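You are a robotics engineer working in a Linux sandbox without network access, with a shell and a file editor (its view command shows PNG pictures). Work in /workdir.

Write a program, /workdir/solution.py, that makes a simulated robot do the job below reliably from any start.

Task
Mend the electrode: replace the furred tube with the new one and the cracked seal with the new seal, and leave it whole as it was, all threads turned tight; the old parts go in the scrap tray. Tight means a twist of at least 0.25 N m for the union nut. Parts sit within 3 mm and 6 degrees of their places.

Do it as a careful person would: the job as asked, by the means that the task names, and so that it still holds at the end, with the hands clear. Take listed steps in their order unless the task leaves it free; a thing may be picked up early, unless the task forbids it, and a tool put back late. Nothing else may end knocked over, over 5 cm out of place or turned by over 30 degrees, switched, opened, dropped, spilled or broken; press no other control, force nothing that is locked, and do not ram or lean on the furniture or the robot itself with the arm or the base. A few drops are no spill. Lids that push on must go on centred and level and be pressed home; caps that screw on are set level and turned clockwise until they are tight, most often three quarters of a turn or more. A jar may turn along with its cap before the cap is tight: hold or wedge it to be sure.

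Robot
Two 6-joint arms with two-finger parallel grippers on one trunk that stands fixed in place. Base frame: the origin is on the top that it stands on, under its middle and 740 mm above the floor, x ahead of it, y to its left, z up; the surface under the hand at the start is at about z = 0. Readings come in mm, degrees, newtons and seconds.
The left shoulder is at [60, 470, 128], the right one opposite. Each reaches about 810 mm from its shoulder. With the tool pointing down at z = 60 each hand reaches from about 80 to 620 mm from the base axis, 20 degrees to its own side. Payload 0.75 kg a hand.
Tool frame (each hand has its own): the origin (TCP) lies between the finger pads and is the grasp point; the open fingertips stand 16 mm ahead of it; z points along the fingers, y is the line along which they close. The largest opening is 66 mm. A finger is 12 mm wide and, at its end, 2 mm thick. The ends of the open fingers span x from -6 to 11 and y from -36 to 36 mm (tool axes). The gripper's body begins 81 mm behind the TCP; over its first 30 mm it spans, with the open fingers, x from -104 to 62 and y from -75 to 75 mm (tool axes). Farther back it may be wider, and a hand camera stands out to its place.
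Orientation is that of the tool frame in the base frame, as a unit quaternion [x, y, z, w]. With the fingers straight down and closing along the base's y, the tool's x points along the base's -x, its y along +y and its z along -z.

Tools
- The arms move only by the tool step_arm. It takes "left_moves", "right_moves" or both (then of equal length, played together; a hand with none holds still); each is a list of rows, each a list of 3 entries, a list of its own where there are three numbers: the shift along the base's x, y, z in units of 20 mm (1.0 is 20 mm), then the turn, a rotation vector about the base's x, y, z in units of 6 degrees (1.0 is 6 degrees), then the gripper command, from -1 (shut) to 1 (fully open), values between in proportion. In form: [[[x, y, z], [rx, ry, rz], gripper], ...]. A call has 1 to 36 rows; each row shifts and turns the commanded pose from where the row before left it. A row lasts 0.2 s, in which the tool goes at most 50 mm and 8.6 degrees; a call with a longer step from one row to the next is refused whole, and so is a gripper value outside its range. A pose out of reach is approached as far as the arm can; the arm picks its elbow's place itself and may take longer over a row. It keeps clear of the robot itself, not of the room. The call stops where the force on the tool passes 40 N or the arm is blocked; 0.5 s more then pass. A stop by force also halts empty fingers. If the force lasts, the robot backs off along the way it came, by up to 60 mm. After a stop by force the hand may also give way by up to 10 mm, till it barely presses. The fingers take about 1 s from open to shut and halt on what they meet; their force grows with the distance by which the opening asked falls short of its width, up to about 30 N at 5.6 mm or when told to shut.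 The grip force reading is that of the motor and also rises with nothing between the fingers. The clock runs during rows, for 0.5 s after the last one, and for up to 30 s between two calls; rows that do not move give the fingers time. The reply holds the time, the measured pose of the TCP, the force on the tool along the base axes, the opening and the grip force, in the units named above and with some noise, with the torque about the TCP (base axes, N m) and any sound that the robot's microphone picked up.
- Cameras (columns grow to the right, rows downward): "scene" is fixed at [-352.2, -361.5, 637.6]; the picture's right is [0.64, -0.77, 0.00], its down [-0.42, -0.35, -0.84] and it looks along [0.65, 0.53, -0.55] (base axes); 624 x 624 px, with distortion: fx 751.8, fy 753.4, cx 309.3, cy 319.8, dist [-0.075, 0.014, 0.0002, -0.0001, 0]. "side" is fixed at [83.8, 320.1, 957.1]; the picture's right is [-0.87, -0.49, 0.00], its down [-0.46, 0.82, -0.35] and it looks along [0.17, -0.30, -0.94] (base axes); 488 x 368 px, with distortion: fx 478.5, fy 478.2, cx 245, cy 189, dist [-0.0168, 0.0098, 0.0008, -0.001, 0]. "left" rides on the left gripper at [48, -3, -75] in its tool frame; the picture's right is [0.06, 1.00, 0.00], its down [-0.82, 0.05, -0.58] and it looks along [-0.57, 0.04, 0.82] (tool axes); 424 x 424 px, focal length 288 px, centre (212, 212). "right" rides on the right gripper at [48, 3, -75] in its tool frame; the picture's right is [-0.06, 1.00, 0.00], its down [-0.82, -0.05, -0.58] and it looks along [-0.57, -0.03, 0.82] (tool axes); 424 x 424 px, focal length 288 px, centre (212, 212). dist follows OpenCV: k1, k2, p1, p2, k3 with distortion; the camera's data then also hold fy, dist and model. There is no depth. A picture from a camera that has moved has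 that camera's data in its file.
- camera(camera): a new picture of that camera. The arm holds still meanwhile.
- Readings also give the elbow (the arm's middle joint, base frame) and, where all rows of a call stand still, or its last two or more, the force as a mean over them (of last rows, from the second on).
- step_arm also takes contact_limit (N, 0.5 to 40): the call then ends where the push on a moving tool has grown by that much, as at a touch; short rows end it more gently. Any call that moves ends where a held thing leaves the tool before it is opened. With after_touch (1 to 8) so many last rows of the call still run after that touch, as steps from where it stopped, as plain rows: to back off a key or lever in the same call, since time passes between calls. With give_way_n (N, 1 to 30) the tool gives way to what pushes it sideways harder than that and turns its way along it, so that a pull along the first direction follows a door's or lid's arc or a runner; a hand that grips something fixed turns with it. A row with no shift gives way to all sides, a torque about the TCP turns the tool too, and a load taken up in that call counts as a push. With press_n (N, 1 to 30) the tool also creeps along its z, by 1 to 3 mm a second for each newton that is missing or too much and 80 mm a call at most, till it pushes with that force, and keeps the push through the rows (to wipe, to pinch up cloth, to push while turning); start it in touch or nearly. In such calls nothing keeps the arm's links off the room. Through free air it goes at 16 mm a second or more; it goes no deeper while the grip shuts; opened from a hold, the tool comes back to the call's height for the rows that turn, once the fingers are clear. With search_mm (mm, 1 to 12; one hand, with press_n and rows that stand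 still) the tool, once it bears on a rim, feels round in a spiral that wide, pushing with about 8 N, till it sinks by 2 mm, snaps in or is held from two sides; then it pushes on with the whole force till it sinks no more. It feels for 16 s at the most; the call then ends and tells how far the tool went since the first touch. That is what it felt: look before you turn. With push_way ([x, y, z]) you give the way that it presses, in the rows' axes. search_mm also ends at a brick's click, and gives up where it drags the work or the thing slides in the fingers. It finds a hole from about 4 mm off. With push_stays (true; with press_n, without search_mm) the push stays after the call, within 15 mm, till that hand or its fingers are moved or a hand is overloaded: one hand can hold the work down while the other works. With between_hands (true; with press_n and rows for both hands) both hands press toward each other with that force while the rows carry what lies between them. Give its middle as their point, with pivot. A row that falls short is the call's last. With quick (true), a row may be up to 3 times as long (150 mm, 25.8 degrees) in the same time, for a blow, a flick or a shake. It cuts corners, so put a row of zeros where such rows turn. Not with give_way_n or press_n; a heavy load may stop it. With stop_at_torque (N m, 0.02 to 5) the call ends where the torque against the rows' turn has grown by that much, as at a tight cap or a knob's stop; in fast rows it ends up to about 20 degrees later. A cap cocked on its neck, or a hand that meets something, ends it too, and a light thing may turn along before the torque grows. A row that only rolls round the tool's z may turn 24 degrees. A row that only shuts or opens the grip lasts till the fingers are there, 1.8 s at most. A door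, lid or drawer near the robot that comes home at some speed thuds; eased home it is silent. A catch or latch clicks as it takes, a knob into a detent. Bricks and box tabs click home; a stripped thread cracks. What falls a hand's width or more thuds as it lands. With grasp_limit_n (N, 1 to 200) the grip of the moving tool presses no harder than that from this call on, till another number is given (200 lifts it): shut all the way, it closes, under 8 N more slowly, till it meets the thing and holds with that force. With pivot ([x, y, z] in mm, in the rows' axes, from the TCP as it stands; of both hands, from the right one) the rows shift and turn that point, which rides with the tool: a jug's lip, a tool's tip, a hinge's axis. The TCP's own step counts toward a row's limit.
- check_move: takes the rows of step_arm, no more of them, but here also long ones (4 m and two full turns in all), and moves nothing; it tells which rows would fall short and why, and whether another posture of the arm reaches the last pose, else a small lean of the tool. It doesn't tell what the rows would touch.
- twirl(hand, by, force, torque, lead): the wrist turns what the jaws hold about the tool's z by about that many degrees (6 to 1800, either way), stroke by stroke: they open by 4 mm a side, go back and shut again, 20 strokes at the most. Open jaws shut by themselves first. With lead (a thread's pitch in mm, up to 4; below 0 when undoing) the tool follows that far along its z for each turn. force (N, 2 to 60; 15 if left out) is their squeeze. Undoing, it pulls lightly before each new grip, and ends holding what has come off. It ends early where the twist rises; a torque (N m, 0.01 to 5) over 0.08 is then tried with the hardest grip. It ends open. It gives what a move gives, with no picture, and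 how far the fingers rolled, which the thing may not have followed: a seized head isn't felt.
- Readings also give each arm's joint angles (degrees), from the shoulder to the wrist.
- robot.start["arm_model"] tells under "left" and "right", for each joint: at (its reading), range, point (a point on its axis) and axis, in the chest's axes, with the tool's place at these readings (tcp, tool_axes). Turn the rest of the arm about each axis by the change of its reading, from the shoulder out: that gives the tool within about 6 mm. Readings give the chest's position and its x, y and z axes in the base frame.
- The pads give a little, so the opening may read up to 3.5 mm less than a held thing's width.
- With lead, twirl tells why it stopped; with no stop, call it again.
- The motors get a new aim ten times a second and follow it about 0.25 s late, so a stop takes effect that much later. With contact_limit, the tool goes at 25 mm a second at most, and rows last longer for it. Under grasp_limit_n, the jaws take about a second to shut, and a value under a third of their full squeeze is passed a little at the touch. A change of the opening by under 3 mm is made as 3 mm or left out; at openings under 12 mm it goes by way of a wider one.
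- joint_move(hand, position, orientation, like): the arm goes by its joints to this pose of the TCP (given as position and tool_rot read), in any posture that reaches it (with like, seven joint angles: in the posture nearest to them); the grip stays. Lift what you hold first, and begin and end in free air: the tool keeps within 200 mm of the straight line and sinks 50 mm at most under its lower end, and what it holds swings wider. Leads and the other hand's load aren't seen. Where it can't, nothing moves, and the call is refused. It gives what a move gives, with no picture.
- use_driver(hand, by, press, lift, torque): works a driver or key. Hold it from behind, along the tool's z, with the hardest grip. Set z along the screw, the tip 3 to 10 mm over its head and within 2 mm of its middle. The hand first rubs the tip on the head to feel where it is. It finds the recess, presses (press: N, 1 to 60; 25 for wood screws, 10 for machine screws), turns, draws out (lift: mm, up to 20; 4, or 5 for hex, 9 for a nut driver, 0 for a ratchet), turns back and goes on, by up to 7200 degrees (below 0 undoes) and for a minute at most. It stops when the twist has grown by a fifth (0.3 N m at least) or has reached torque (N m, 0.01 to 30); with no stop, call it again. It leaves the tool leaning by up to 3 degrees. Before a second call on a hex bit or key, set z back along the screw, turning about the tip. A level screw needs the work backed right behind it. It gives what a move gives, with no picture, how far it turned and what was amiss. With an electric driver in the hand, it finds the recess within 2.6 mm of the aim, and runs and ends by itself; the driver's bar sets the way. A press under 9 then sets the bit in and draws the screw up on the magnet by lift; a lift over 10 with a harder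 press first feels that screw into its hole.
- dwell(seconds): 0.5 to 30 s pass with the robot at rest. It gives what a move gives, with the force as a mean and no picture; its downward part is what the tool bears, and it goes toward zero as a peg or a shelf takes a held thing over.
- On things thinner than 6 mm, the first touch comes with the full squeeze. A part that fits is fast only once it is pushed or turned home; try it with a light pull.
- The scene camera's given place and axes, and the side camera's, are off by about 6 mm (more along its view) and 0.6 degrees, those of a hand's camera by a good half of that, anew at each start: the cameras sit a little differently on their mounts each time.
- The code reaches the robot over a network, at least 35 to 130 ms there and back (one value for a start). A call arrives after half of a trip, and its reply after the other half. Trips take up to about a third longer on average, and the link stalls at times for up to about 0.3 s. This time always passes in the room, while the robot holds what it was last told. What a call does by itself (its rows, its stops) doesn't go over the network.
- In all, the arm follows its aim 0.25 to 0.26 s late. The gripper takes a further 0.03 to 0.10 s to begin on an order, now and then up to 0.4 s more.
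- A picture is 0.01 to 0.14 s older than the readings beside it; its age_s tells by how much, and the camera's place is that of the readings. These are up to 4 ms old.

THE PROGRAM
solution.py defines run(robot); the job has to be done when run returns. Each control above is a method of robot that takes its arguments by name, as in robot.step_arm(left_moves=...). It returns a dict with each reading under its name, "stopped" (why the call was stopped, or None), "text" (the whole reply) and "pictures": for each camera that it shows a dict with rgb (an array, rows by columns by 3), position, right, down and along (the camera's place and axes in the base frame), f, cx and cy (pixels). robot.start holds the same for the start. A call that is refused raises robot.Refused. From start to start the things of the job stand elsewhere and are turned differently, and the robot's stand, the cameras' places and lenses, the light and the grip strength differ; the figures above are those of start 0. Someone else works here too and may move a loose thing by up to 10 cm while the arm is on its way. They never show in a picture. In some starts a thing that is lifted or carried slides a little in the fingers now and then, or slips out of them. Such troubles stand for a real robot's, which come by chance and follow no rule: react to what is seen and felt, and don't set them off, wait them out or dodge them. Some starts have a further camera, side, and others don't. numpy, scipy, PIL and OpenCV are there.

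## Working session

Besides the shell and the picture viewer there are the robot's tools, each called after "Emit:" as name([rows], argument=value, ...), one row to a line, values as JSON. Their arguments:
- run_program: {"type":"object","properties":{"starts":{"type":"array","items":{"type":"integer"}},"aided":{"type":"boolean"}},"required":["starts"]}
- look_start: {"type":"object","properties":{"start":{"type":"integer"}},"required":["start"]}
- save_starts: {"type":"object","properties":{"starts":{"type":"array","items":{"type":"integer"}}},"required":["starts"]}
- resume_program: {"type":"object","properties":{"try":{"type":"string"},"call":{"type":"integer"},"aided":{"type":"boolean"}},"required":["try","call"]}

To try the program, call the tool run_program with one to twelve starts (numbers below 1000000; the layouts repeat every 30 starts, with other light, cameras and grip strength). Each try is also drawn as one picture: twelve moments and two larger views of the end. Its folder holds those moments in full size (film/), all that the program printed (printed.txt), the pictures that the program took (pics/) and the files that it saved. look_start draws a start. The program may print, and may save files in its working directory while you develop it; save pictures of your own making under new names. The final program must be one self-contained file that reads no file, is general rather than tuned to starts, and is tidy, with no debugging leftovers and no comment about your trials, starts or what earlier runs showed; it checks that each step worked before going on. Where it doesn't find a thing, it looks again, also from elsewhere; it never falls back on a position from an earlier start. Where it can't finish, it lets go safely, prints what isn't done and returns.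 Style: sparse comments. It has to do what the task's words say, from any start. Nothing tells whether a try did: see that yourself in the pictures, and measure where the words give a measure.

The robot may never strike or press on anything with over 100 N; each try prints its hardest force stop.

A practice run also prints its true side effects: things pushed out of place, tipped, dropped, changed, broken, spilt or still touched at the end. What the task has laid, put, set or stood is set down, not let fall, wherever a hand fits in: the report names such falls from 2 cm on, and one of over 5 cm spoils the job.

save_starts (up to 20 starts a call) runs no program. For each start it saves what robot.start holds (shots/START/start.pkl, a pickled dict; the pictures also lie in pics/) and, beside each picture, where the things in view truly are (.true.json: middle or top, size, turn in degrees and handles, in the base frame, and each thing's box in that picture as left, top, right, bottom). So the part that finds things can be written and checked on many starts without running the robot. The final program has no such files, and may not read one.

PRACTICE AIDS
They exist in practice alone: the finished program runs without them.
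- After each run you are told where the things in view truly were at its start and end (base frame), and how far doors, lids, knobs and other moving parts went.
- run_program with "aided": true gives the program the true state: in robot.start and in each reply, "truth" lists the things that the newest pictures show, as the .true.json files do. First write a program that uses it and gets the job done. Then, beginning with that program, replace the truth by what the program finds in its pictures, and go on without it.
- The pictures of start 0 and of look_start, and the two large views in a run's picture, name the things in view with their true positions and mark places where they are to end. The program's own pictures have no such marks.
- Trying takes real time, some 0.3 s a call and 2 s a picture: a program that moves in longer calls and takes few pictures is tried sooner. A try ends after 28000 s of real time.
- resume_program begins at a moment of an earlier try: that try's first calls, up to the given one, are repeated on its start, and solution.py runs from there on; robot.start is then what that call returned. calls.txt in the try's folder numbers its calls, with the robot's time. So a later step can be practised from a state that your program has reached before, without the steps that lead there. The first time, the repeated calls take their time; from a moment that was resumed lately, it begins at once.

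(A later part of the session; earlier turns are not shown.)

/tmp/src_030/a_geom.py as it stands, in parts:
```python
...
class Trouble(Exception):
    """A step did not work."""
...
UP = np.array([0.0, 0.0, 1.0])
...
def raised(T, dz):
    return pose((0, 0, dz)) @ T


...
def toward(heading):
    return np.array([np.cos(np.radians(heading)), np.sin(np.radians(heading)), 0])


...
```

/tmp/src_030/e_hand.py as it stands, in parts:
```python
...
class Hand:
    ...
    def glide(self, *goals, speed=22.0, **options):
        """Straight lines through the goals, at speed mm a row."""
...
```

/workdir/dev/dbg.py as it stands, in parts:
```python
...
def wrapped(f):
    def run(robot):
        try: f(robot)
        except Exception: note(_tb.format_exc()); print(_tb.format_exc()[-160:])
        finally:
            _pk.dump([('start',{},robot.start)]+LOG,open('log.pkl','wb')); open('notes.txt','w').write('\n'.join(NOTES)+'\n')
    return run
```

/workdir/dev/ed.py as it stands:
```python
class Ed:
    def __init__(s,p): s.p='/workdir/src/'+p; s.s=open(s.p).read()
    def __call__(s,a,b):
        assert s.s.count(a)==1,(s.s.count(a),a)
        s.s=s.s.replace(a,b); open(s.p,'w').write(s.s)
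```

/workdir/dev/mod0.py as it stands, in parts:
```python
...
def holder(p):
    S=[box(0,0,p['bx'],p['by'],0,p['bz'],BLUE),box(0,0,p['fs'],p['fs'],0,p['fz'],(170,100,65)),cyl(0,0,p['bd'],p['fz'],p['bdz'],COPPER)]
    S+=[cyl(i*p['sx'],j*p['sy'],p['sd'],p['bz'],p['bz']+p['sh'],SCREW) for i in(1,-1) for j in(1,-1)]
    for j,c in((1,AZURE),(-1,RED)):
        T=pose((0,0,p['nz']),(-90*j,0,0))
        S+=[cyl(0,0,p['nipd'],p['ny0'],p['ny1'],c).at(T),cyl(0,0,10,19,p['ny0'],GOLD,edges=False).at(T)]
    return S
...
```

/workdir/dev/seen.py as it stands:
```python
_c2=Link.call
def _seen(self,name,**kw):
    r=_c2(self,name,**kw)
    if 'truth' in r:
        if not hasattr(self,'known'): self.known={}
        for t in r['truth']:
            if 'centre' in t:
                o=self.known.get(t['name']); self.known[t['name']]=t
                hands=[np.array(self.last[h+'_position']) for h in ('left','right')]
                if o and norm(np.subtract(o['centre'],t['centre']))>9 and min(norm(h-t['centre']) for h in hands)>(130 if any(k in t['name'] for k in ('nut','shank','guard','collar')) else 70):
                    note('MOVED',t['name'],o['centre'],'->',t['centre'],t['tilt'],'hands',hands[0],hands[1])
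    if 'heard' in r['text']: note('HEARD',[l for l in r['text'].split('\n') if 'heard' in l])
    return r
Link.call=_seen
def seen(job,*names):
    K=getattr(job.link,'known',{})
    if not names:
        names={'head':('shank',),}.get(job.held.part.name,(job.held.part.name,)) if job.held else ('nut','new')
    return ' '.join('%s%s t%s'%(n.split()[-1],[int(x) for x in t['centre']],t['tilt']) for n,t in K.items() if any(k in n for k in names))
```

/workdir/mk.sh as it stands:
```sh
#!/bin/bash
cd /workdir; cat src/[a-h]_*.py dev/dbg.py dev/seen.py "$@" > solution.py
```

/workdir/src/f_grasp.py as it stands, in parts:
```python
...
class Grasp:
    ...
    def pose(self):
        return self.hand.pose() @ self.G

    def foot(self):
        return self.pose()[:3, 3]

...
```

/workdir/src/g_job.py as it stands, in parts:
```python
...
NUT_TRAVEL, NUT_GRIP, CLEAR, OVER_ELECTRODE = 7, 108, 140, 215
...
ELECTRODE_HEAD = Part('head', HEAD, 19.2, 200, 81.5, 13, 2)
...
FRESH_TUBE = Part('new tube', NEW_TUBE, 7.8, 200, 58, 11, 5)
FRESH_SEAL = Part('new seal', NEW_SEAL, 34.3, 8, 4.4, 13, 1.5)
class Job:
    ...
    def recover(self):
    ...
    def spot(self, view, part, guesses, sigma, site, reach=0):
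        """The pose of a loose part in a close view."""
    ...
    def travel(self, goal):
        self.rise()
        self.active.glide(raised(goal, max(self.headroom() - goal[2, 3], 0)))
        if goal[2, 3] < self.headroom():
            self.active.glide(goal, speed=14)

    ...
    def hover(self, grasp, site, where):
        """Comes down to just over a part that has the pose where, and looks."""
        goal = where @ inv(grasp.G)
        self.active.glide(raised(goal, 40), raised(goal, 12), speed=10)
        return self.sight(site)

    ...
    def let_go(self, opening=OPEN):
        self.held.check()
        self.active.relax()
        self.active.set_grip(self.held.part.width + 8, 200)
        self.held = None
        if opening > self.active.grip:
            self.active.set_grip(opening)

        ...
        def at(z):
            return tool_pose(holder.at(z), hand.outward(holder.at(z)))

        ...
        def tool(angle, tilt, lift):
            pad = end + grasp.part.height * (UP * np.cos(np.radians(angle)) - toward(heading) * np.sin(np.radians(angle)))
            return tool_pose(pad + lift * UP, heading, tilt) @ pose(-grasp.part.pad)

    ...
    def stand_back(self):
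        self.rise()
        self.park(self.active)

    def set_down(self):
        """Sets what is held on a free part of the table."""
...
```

```bash
cd /workdir/dev && cat > p8.py <<'EOF'
from ed import Ed
e=Ed('g_job.py')
e('''        close = self.spot(self.hover(grasp, site, where), FRESH_SEAL, [where], (4, 4, 1.2, 2, 2, 0.01), site, 40)
''','''        guesses = [raised(where, more) for more in (0, 4, 8, -4)]
        close = self.spot(self.hover(grasp, site, where), FRESH_SEAL, guesses, (4, 4, 1.2, 2, 2, 0.01), site, 40)
''')
e('''        """Sets what is held on a free part of the table."""''','''        """Sets what is held on a free part of the table or, failing that, straight down."""''')
e('''        place = max((self.holder.at(0) + r * toward(a) for r in (110, 150) for a in range(0, 360, 20)), key=merit)
        self.travel(grasp.tool(place + 25 * UP))
        hand.glide(grasp.tool(place), speed=4)
        self.let_go()

    def give_up(self):
        with contextlib.suppress(Trouble):
            self.recover()
        with contextlib.suppress(Trouble):
            if self.held:
                self.set_down()
            if self.active:
                self.stand_back()
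''','''        place = max((self.holder.at(0) + r * toward(a) for r in (110, 150) for a in range(0, 360, 20)), key=merit)
        with contextlib.suppress(Trouble):
            self.travel(grasp.tool(place + CLEAR * UP))
        with contextlib.suppress(Trouble):
            hand.glide(raised(hand.pose(), -grasp.foot()[2]), speed=4, contact_limit=25)
        self.let_go()

    def give_up(self):
        with contextlib.suppress(Trouble):
            self.recover()
        with contextlib.suppress(Trouble):
            if self.held:
                self.set_down()
        with contextlib.suppress(Trouble):
            if self.active:
                self.stand_back()
''')
EOF
python p8.py && cd .. && cat > dev/e15.py <<'EOF'
_bring=Job.bring
def bring(self,site,seat,z,back):
    _bring(self,site,seat,z,back)
    k=int(abs(self.link.robot.start['left_position'][0])*10)%3
    if self.held.part is (ELECTRODE_HEAD,FRESH_TUBE,FRESH_SEAL)[k]: raise Trouble('test')
Job.bring=bring
run=wrapped(run)
EOF
./mk.sh dev/e15.py
```

```text
(no output)
```

Emit:
run_program(starts=[158,159,160,161,162], aided=true)

```text
start 158: the program ran to its end; ended at 252 s after 187 calls; force stops 0; side effects: none; picture: runs/034_start158/film.png
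truly, at the start (base frame, mm): new tube middle [240.0, -62.0, 49.0], turned -90.0 degrees; new seal middle [240.0, -112.0, 17.0], turned -90.0 degrees; electrode shank middle [260.0, 100.0, 113.0], turned -90.0 degrees; spatter guard middle [260.0, 100.0, 122.0], turned -90.0 degrees; union nut middle [260.0, 100.0, 91.0], turned -90.0 degrees; electrode tip middle [260.0, 100.0, 162.0], turned -90.0 degrees; scrap tray top [337.0, -70.0, 4.0], turned -83.0 degrees; electrode holder middle [260.0, 100.0, 43.0], turned -90.0 degrees; scrap tray middle [337.0, -70.0, 13.0], turned -83.0 degrees; leaflet middle [525.0, 256.0, 133.0], turned -77.0 degrees
truly, at the end (base frame, mm): new tube middle [244.0, 205.0, 43.0], turned -74.0 degrees; new seal middle [240.0, -112.0, 17.0], turned -90.0 degrees; electrode shank middle [350.0, 332.0, 53.0], turned -53.0 degrees; spatter guard middle [350.0, 332.0, 62.0], turned 104.0 degrees; union nut middle [350.0, 332.0, 31.0], turned 103.0 degrees; electrode tip middle [350.0, 332.0, 102.0], turned -53.0 degrees; furred tube middle [346.0, -74.0, 9.0], turned -153.0 degrees; cracked seal middle [315.0, -99.0, 7.0], turned -123.0 degrees; scrap tray top [335.0, -74.0, 4.0], turned -84.0 degrees; leaflet middle [525.0, 256.0, 133.0], turned -77.0 degrees; electrode holder middle [260.0, 100.0, 43.0], turned -89.0 degrees; scrap tray middle [335.0, -74.0, 13.0], turned -84.0 degrees
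Stopped: test. Not done: fitting the new tube, fitting the new seal, putting the head back, tightening the union nut, taking the hands clear.

start 159: the program ran to its end; ended at 275 s after 186 calls; force stops 0; side effects: none; picture: runs/034_start159/film.png
truly, at the start (base frame, mm): new tube middle [240.0, -62.0, 49.0], turned -90.0 degrees; new seal middle [240.0, -112.0, 17.0], turned -90.0 degrees; electrode shank middle [260.0, 100.0, 113.0], turned -90.0 degrees; spatter guard middle [260.0, 100.0, 122.0], turned -90.0 degrees; union nut middle [260.0, 100.0, 91.0], turned -90.0 degrees; electrode tip middle [260.0, 100.0, 162.0], turned -90.0 degrees; scrap tray top [340.0, -75.0, 4.0], turned -103.0 degrees; electrode holder middle [260.0, 100.0, 43.0], turned -90.0 degrees; scrap tray middle [340.0, -75.0, 13.0], turned -103.0 degrees; leaflet middle [597.0, 163.0, 133.0], turned -98.0 degrees
truly, at the end (base frame, mm): new tube middle [241.0, 206.0, 43.0], turned -74.0 degrees; new seal middle [240.0, -112.0, 17.0], turned -90.0 degrees; electrode shank middle [350.0, 332.0, 53.0], turned -56.0 degrees; spatter guard middle [350.0, 332.0, 62.0], turned 100.0 degrees; union nut middle [350.0, 331.0, 31.0], turned 100.0 degrees; electrode tip middle [350.0, 332.0, 102.0], turned -56.0 degrees; furred tube middle [356.0, -78.0, 9.0], turned 169.0 degrees; cracked seal middle [327.0, -40.0, 7.0], turned -124.0 degrees; scrap tray top [339.0, -78.0, 4.0], turned -102.0 degrees; electrode holder middle [259.0, 100.0, 43.0], turned -90.0 degrees; scrap tray middle [339.0, -78.0, 13.0], turned -102.0 degrees; leaflet middle [597.0, 163.0, 133.0], turned -98.0 degrees
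Stopped: test. Not done: fitting the new tube, fitting the new seal, putting the head back, tightening the union nut, taking the hands clear.

start 160: the program ran to its end; ended at 315 s after 241 calls; force stops 0; side effects: none; picture: runs/034_start160/film.png
truly, at the start (base frame, mm): new tube middle [140.0, -12.0, 49.0], turned -90.0 degrees; new seal middle [140.0, -62.0, 17.0], turned -90.0 degrees; electrode shank middle [160.0, 150.0, 113.0], turned -90.0 degrees; spatter guard middle [160.0, 150.0, 122.0], turned -90.0 degrees; union nut middle [160.0, 150.0, 91.0], turned -90.0 degrees; electrode tip middle [160.0, 150.0, 162.0], turned -90.0 degrees; scrap tray top [270.0, -50.0, 4.0], turned -90.0 degrees; leaflet middle [375.0, 268.0, 133.0], turned -94.0 degrees; electrode holder middle [160.0, 150.0, 43.0], turned -90.0 degrees
truly, at the end (base frame, mm): new tube middle [160.0, 150.0, 83.0], turned -84.0 degrees; new seal middle [304.0, 197.0, 3.0], turned -72.0 degrees; electrode shank middle [250.0, 382.0, 53.0], turned -44.0 degrees; spatter guard middle [250.0, 382.0, 62.0], turned 101.0 degrees; union nut middle [250.0, 382.0, 31.0], turned 101.0 degrees; electrode tip middle [250.0, 382.0, 102.0], turned -44.0 degrees; furred tube middle [281.0, -55.0, 9.0], turned 12.0 degrees; cracked seal middle [244.0, -64.0, 7.0], turned -117.0 degrees; scrap tray top [267.0, -53.0, 4.0], turned -90.0 degrees; leaflet middle [428.0, 278.0, 133.0], turned -86.0 degrees; electrode holder middle [160.0, 150.0, 43.0], turned -90.0 degrees; scrap tray middle [267.0, -53.0, 13.0], turned -90.0 degrees
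Stopped: test. Not done: fitting the new seal, putting the head back, tightening the union nut, taking the hands clear.

start 161: the program ran to its end; ended at 423 s after 287 calls; force stops 1, the hardest at 40 N; side effects: el holder tipped; el holder was pushed out of place; picture: runs/034_start161/film.png
truly, at the start (base frame, mm): new tube middle [140.0, -162.0, 49.0], turned -90.0 degrees; new seal middle [140.0, -212.0, 17.0], turned -90.0 degrees; electrode shank middle [160.0, 0.0, 113.0], turned -90.0 degrees; spatter guard middle [160.0, 0.0, 122.0], turned -90.0 degrees; union nut middle [160.0, 0.0, 91.0], turned -90.0 degrees; electrode tip middle [160.0, 0.0, 162.0], turned -90.0 degrees; scrap tray top [270.0, -200.0, 4.0], turned -90.0 degrees; scrap tray middle [270.0, -200.0, 13.0], turned -90.0 degrees; electrode holder middle [160.0, 0.0, 43.0], turned -90.0 degrees; leaflet middle [418.0, 144.0, 133.0], turned -102.0 degrees
truly, at the end (base frame, mm): new tube middle [272.0, 3.0, 25.0], turned 4.0 degrees; new seal middle [140.0, -212.0, 17.0], turned -90.0 degrees; electrode shank middle [251.0, 231.0, 53.0], turned -64.0 degrees; spatter guard middle [250.0, 232.0, 62.0], turned 76.0 degrees; union nut middle [250.0, 232.0, 31.0], turned 78.0 degrees; electrode tip middle [251.0, 231.0, 102.0], turned -64.0 degrees; furred tube middle [255.0, -200.0, 9.0], turned -22.0 degrees; cracked seal middle [281.0, -222.0, 7.0], turned -75.0 degrees; scrap tray top [273.0, -197.0, 4.0], turned -90.0 degrees; electrode holder middle [268.0, -48.0, 35.0], turned -4.0 degrees; scrap tray middle [273.0, -197.0, 13.0], turned -90.0 degrees; leaflet middle [418.0, 144.0, 133.0], turned -102.0 degrees
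Stopped: the holder is not seen from near by. Not done: fitting the new tube, fitting the new seal, putting the head back, tightening the union nut, taking the hands clear.

start 162: the program ran to its end; ended at 306 s after 226 calls; force stops 0; side effects: none; picture: runs/034_start162/film.png
truly, at the start (base frame, mm): new tube middle [190.0, -112.0, 49.0], turned -90.0 degrees; new seal middle [190.0, -162.0, 17.0], turned -90.0 degrees; electrode shank middle [210.0, 50.0, 113.0], turned -90.0 degrees; spatter guard middle [210.0, 50.0, 122.0], turned -90.0 degrees; union nut middle [210.0, 50.0, 91.0], turned -90.0 degrees; electrode tip middle [210.0, 50.0, 162.0], turned -90.0 degrees; scrap tray top [320.0, -150.0, 4.0], turned -90.0 degrees; electrode holder middle [210.0, 50.0, 43.0], turned -90.0 degrees; scrap tray middle [320.0, -150.0, 13.0], turned -90.0 degrees; leaflet middle [554.0, 122.0, 133.0], turned -100.0 degrees
truly, at the end (base frame, mm): new tube middle [210.0, 50.0, 83.0], turned -90.0 degrees; new seal middle [70.0, 105.0, 3.0], turned -68.0 degrees; electrode shank middle [301.0, 282.0, 53.0], turned -56.0 degrees; spatter guard middle [300.0, 283.0, 62.0], turned 93.0 degrees; union nut middle [301.0, 283.0, 31.0], turned 94.0 degrees; electrode tip middle [301.0, 282.0, 102.0], turned -56.0 degrees; furred tube middle [309.0, -158.0, 9.0], turned -25.0 degrees; cracked seal middle [345.0, -175.0, 7.0], turned -73.0 degrees; scrap tray top [323.0, -147.0, 4.0], turned -90.0 degrees; scrap tray middle [323.0, -147.0, 13.0], turned -90.0 degrees; electrode holder middle [210.0, 50.0, 43.0], turned -89.0 degrees; leaflet middle [554.0, 122.0, 133.0], turned -100.0 degrees
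Stopped: test. Not done: fitting the new seal, putting the head back, tightening the union nut, taking the hands clear.
```

```bash
cd /workdir; ls; ls runs | tail -8; cat runs/034_start161/notes.txt | cut -c1-260
```

```text
dev
final.sh
mk.sh
mont.py
pics
runs
sets
shots
sm.sh
solution.py
src
src_old
start0
summ.py
v
033_start155
033_start156
033_start157
034_start158
034_start159
034_start160
034_start161
034_start162
0 ===== survey 0.0
6 find holder 0.84
6 find stand 0.84
6 find tray 0.76
6 find rest 0.87
8 first rest 0.97 349.44 [12.49, 15.8, 0.0]
11 sight rest 2 0.96 281.23 [-3.32, -2.14, -1.08, 0.93, -0.53, -3.81]  tube[140, -162, 49] t0 seal[140, -212, 17] t0 nut[160, 0, 91] t0
11 ===== undo_nut 15.0
14 first holder 0.85 236.63 [3.11, 9.24, 0.0]
16 sight holder 2 0.95 199.71 [-3.13, -3.15, -0.33, 0.37, -0.32, -3.28]  tube[140, -162, 49] t0 seal[140, -212, 17] t0 nut[160, 0, 91] t0
18 sight holder 2 0.87 167.41 [-2.97, -2.58, -0.73, 0.35, -0.32, -3.27]  tube[140, -162, 49] t0 seal[140, -212, 17] t0 nut[160, 0, 91] t0
56 sight holder 2 0.76 125.81 [-2.1, -3.47, -0.69, 1.0, -0.57, -3.55]  tube[140, -162, 49] t0 seal[140, -212, 17] t0 nut[159, 0, 98] t0
56 spot union nut 0.7 112.02 [-0.16, 0.06, 72.99] 0.18 tube[140, -162, 49] t0 seal[140, -212, 17] t0 nut[159, 0, 98] t0
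56 nut 6.99 nut[159, 0, 98] t0
56 ===== park_head 96.7
60 sight holder g 0.85 110.98 [-1.67, -3.64, -0.88, 0.96, -0.61, -3.55]  tube[140, -162, 49] t0 seal[140, -212, 17] t0 nut[159, 0, 98] t0
63 sight holder g 0.87 103.88 [-1.81, -4.05, -0.97, 0.93, -0.67, -3.54]  tube[140, -162, 49] t0 seal[140, -212, 17] t0 nut[159, 0, 98] t0
63 spot union nut 0.65 91.61 [-0.1, -0.01, 72.74] 0.06 tube[140, -162, 49] t0 seal[140, -212, 17] t0 nut[159, 0, 98] t0
63 nut 6.74 nut[159, 0, 98] t0
65 sight holder g 0.85 106.2 [-2.12, -3.63, -1.2, 0.89, -0.63, -3.54]  tube[140, -162, 49] t0 seal[140, -212, 17] t0 nut[159, 0, 98] t0
69 took head 19.4 11.4 [-0.13, -0.75, -0.18, -0.35, -0.28, -0.69] tube[140, -162, 49] t0 seal[140, -212, 17] t0 nut[159, 0, 98] t0
76 held 1 0.86 [-0.17, -0.39, 0.06, 0.23, 0.09, -0.01]
76 sight rest g 0.99 106.44 [-3.74, -2.17, -1.38, 0.96, -0.51, -3.84] [-3.77, 4.44, 57.8] shank[247, 236, 105] t1
78 held 1 0.86 [0.26, -0.08, -0.43, 0.07, 0.23, -0.0]
78 sight rest g 0.94 82.0 [-3.74, -2.05, -1.59, 0.98, -0.51, -3.86] [-0.34, 1.27, 33.86] shank[251, 232, 81] t0
80 held 1 0.86 [-0.19, 0.08, 0.19, -0.07, -0.2, 0.0]
80 sight rest g 0.98 85.8 [-3.64, -2.25, -1.58, 0.99, -0.52, -3.9] [0.33, -0.79, 32.01] shank[251, 231, 79] t0
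81 lower [-0.99, -0.0, 28.11] 0.23 [2.7, -6.2, -0.2] shank[250, 232, 75] t0
82 lower [-0.25, -0.2, 22.81] 0.34 [-0.9, -1.0, 1.7] shank[250, 232, 70] t0
83 lower [0.53, -0.1, 18.31] 0.22 [0.7, -0.7, 3.2] shank[251, 232, 66] t0
84 lower [0.27, 0.23, 14.11] 0.34 [1.1, -0.8, 2.3] shank[251, 232, 62] t0
85 lower [0.04, -0.06, 10.01] 0.23 [1.9, -1.4, 2.1] shank[251, 232, 57] t0
86 lower [0.52, -0.62, 5.81] 0.21 [1.0, -0.7, 6.4] shank[251, 231, 53] t0
91 sight rest 2 0.98 182.85 [-4.24, -2.04, -0.39, 0.88, -0.77, -3.83]  tube[140, -162, 49] t0 seal[140, -212, 17] t0 nut[250, 232, 31] t0
91 spot head 0.96 118.0 [-0.16, 0.0, 7.17] 0.26 tube[140, -162, 49] t0 seal[140, -212, 17] t0 nut[250, 232, 31] t0
91 ===== scrap_tube 134.8
95 first holder 0.68 284.41 [8.04, 11.58, 0.0]
97 sight holder 2 0.73 279.27 [-3.03, -9.57, 0.46, -0.7, 1.43, 1.48]  tube[140, -162, 49] t0 seal[140, -212, 17] t0 nut[250, 232, 31] t0
99 sight holder 2 0.68 242.93 [-3.04, -9.65, 0.08, -0.7, 1.46, 1.25]  tube[140, -162, 49] t0 seal[140, -212, 17] t0 nut[250, 232, 31] t0
102 took furred tube 7.7 19.2 [-0.53, -1.24, 0.23, -0.21, 0.01, -0.01] tube[140, -162, 49] t0 seal[140, -212, 17] t0 nut[250, 232, 31] t0
108 tray 0.84 [265.61, -206.46, 0.0] tray[270, -200, 13] t0
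111 stays 0 5046
114 laid 7.7 [244.46, -222.15, 31.28] [242.97, -223.93, 27.78] tray[272, -195, 13] t0 tube[256, -199, 16] t79
121 tray 0.85 [267.75, -201.95, 0.0] tray[273, -195, 13] t0
121 litter 523 0 0.6299999952316284 0.03 tray[273, -195, 13] t0 tube[255, -198, 9] t90 seal[160, 0, 85] t0
121 ===== scrap_seal 177.3
124 sight holder 2 0.73 300.57 [-3.21, -9.85, -0.03, -0.55, 1.38, 1.4]  tube[140, -162, 49] t0 seal[140, -212, 17] t0 nut[250, 232, 31] t0
126 sight holder 2 0.66 253.08 [-3.26, -9.49, -0.94, -0.98, 1.34, 1.2]  tube[140, -162, 49] t0 seal[140, -212, 17] t0 nut[250, 232, 31] t0
132 took cracked seal 33.8 5.6 [-0.37, -1.06, -1.58, 0.45, -0.14, -0.07] tube[140, -162, 49] t0 seal[140, -212, 17] t0 nut[250, 232, 31] t0
136 tray 0.79 [268.02, -203.82, 0.0] tray[273, -195, 13] t0
139 stays 237 5606
141 laid 33.8 [10.0, -24.0, 4.0] 93.12 48.62 [277.77, -227.0, 5.0] tray[273, -195, 13] t0 tube[255, -198, 9] t90 seal[281, -221, 8] t1
147 tray 0.83 [267.53, -203.48, 0.0] tray[273, -195, 13] t0
147 litter 889 523 0.6299999952316284 0.04 tray[273, -195, 13] t0 tube[255, -198, 9] t90 seal[281, -220, 7] t0
147 ===== fit_tube 213.8
149 first stand 0.83 190.69 [3.7, 1.88, 0.0]
152 sight stand 2 0.96 167.34 [-2.1, -8.4, -1.34, -0.5, 1.22, 1.06]  tube[140, -162, 49] t0 seal[140, -212, 17] t0 nut[250, 232, 31] t0
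152 spot new tube 0.87 102.63 [0.03, 0.18, 5.84] 0.13 tube[140, -162, 49] t0 seal[140, -212, 17] t0 nut[250, 232, 31] t0
154 sight stand 2 0.84 149.92 [-1.9, -8.8, -1.08, -0.56, 1.1, 0.93]  tube[140, -162, 49] t0 seal[140, -212, 17] t0 nut[250, 232, 31] t0
158 took new tube 7.9 12.6 [-0.03, -1.59, 0.81, -0.45, 0.0, 0.01] tube[140, -162, 49] t1 seal[140, -212, 17] t0 nut[250, 232, 31] t0
164 held 20 0.52 [7.27, -0.73, -3.38, 0.65, 3.32, -0.03]
164 sight holder 2 0.75 236.58 [-2.4, -9.13, -0.76, -0.91, 1.75, 1.64] [-0.15, -6.4, 100.64] tube[160, 1, 139] t1
166 held 20 0.45 [-5.67, 0.59, -0.91, -0.45, -4.36, 0.02]
166 sight holder 2 0.65 190.71 [-2.29, -8.92, -0.95, -1.09, 1.69, 1.61] [0.26, 5.5, 87.69] tube[159, 5, 126] t2
169 held 20 0.49 [6.43, -0.57, 0.4, 0.35, 4.73, 0.01]
169 sight holder 2 0.73 227.53 [-2.18, -9.0, -0.85, -0.94, 1.89, 1.52] [-1.13, -5.31, 93.05] tube[159, 2, 131] t1
173 held 20 0.48 [0.95, -0.29, -1.19, 0.18, 0.14, -0.01]
173 sight holder 2 0.66 183.9 [-2.29, -8.97, -0.87, -0.99, 1.71, 1.56] [0.28, -1.12, 93.42] tube[160, 5, 131] t2
175 held 20 0.59 [-2.94, 0.36, -1.07, -0.1, 0.35, 0.0]
175 sight holder 2 0.6 154.62 [-2.34, -9.39, -1.0, -0.95, 1.47, 1.59] [0.96, 7.32, 87.86] tube[160, 8, 127] t1
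186 held 20 0.52 [1.88, 0.75, -0.8, -0.66, 4.4, -0.02]
186 sight holder 7 0.57 154.19 [-2.44, -8.63, -0.19, -1.33, 1.5, 1.44] [-1.89, -1.44, 70.71] tube[159, 1, 118] t4
189 held 20 0.63 [-6.35, -0.2, -5.1, 0.08, -7.64, -0.0]
189 sight holder 7 0.49 134.33 [-2.8, -8.72, -1.32, -1.43, 1.21, 1.5] [0.83, 5.08, 76.23] tube[159, 0, 118] t7
194 held 1 0.94 [0.14, -0.02, -1.13, 0.12, -0.63, 0.0]
194 sight holder 2 0.62 159.48 [-2.72, -8.93, -0.71, -1.22, 1.63, 1.44] [-0.19, -0.12, 71.07] tube[159, -1, 112] t1
195 lower [0.8, 0.8, 64.62] 0.19 [-3.0, -15.8, -3.8] tube[160, 1, 105] t0
196 lower [-0.27, 0.15, 58.3] 0.03 [3.3, 16.2, 1.8] tube[159, 0, 98] t0
197 lower [-0.27, 0.21, 53.79] 0.13 [0.7, 8.9, 3.6] tube[159, 0, 94] t0
198 lower [0.12, 0.26, 50.97] 0.29 [-0.2, 0.7, 3.5] tube[160, 0, 91] t0
199 lower [0.12, 0.59, 47.44] 0.54 [1.2, 1.1, 5.2] tube[160, 0, 88] t0
200 lower [0.32, 0.29, 45.14] 0.54 [0.2, 0.5, 8.8] tube[160, 0, 85] t0
201 lower [0.25, 0.27, 44.93] 0.61 [2.4, 8.3, 16.5] tube[160, 0, 85] t0
202 lower [0.35, 0.9, 44.91] 0.86 [1.7, 6.8, 18.7] tube[160, 0, 85] t1
202 AGAIN
204 held 13 0.84 [0.53, 0.06, -0.24, -0.09, -0.06, 0.0]
204 sight holder 2 0.68 168.21 [-2.85, -9.6, -0.46, -0.83, 1.57, 1.49] [-0.18, -0.7, 65.76] tube[159, 0, 106] t1
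207 held 1 0.86 [0.01, 0.0, -0.06, -0.0, -0.03, 0.0]
207 sight holder 2 0.66 170.63 [-2.67, -9.4, -0.94, -1.03, 1.78, 1.47] [0.17, 0.16, 69.06] tube[160, 1, 109] t1
208 lower [-1.25, -2.71, 62.82] 0.37 [3.5, 15.9, 1.7] tube[158, -2, 103] t1
209 lower [-0.27, -0.41, 57.28] 0.03 [-1.1, -3.0, 3.1] tube[159, 1, 97] t1
210 lower [-0.09, 0.16, 54.17] 0.1 [0.6, 0.4, 6.0] tube[159, 1, 94] t1
211 lower [-0.16, 0.14, 51.26] 0.17 [0.0, 1.4, 5.3] tube[159, 1, 92] t1
212 lower [-0.14, -0.03, 47.57] 0.14 [0.4, 1.5, 5.3] tube[159, 1, 88] t1
213 lower [-0.34, 0.07, 45.67] 0.14 [0.0, 2.3, 10.4] tube[159, 1, 86] t1
214 lower [-0.32, 0.43, 45.65] 0.27 [0.4, 9.1, 16.0] tube[159, 1, 86] t1
215 lower [-0.2, 1.26, 45.58] 0.82 [0.6, 6.4, 19.5] tube[159, 2, 86] t1
216 SEARCH [0.15, 1.13, 39.94] ['the right tool went since the first touch: [-0.8, -2.9, -5.9]'] tube[159, 0, 83] t2
221 RETRY lost sight of the holder tube[152, 5, 114] t4 seal[140, -212, 17] t0 shank[251, 231, 53] t0 guard[250, 232, 62] t0 nut[250, 232, 31] t0 tip[251, 231, 102] t0 tray[273, -195, 13] t0 leaflet[418, 144, 133] t0 holder[154, 3, 74] t4 tube[255, -198, 9] t9
230 first holder 0.42 112.37 [1.74, -3.03, 0.0]
233 first holder 0.42 95.06 [0.03, 1.94, -0.0]
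236 first holder 0.43 140.6 [-1.67, 0.66, 0.0]
238 first holder 0.44 103.58 [1.85, 0.01, 0.0]
241 first holder 0.45 133.82 [-1.14, -3.22, 0.0]
244 first holder 0.4 125.29 [-0.38, -0.24, 0.0]
244 RETRY the holder is not seen from near by tube[155, -12, 153] t5 seal[140, -212, 17] t0 shank[251, 231, 53] t0 guard[250, 232, 62] t0 nut[250, 232, 31] t0 tip[251, 231, 102] t0 tray[273, -195, 13] t0 leaflet[418, 144, 133] t0 holder[155, -16, 113] t5 tube[
250 first holder 0.41 94.21 [1.06, 1.71, 0.0]
253 first holder 0.45 139.36 [-0.72, -6.13, 0.0]
255 first holder 0.45 108.7 [1.57, 3.75, 0.0]
257 first holder 0.43 112.79 [-1.92, -2.33, 0.0]
260 first holder 0.37 100.56 [0.97, -0.45, -0.0]
263 first holder 0.38 109.19 [0.19, 0.69, -0.0]
263 RETRY the holder is not seen from near by tube[155, -14, 146] t6 seal[140, -212, 17] t0 shank[251, 231, 53] t0 guard[250, 232, 62] t0 nut[250, 232, 31] t0 tip[251, 231, 102] t0 tray[273, -195, 13] t0 leaflet[418, 144, 133] t0 holder[155, -18, 106] t5 tube[
269 first holder 0.43 112.77 [2.72, -2.8, 0.0]
272 first holder 0.43 124.67 [-1.49, -0.23, 0.0]
275 first holder 0.45 136.59 [0.01, 0.8, 0.0]
277 first holder 0.42 105.97 [-0.89, -1.24, 0.0]
280 first holder 0.45 123.16 [0.09, 4.21, 0.0]
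283 first holder 0 0 [-0.44, -0.74, 0.0]
283 RETRY the holder is not seen from near by tube[155, -11, 160] t3 seal[140, -212, 17] t0 shank[251, 231, 53] t0 guard[250, 232, 62] t0 nut[250, 232, 31] t0 tip[251, 231, 102] t0 tray[273, -195, 13] t0 leaflet[418, 144, 133] t0 holder[155, -13, 120] t3 tube[
287 STOP joint_move stopped (right hand): the force on the tool passed its limit at 40 N (the readings are from after the stop); the commanded pose is now the measured one
287 MOVED new tube [155.0, -11.0, 153.0] -> [264.0, -14.0, 47.0] 78 hands [260.4, 333.6, 322.6] [200.3, -44.4, 146.7]
287 MOVED electrode holder [154.0, -14.0, 113.0] -> [257.0, -57.0, 37.0] 78 hands [260.4, 333.6, 322.6] [200.3, -44.4, 146.7]
```

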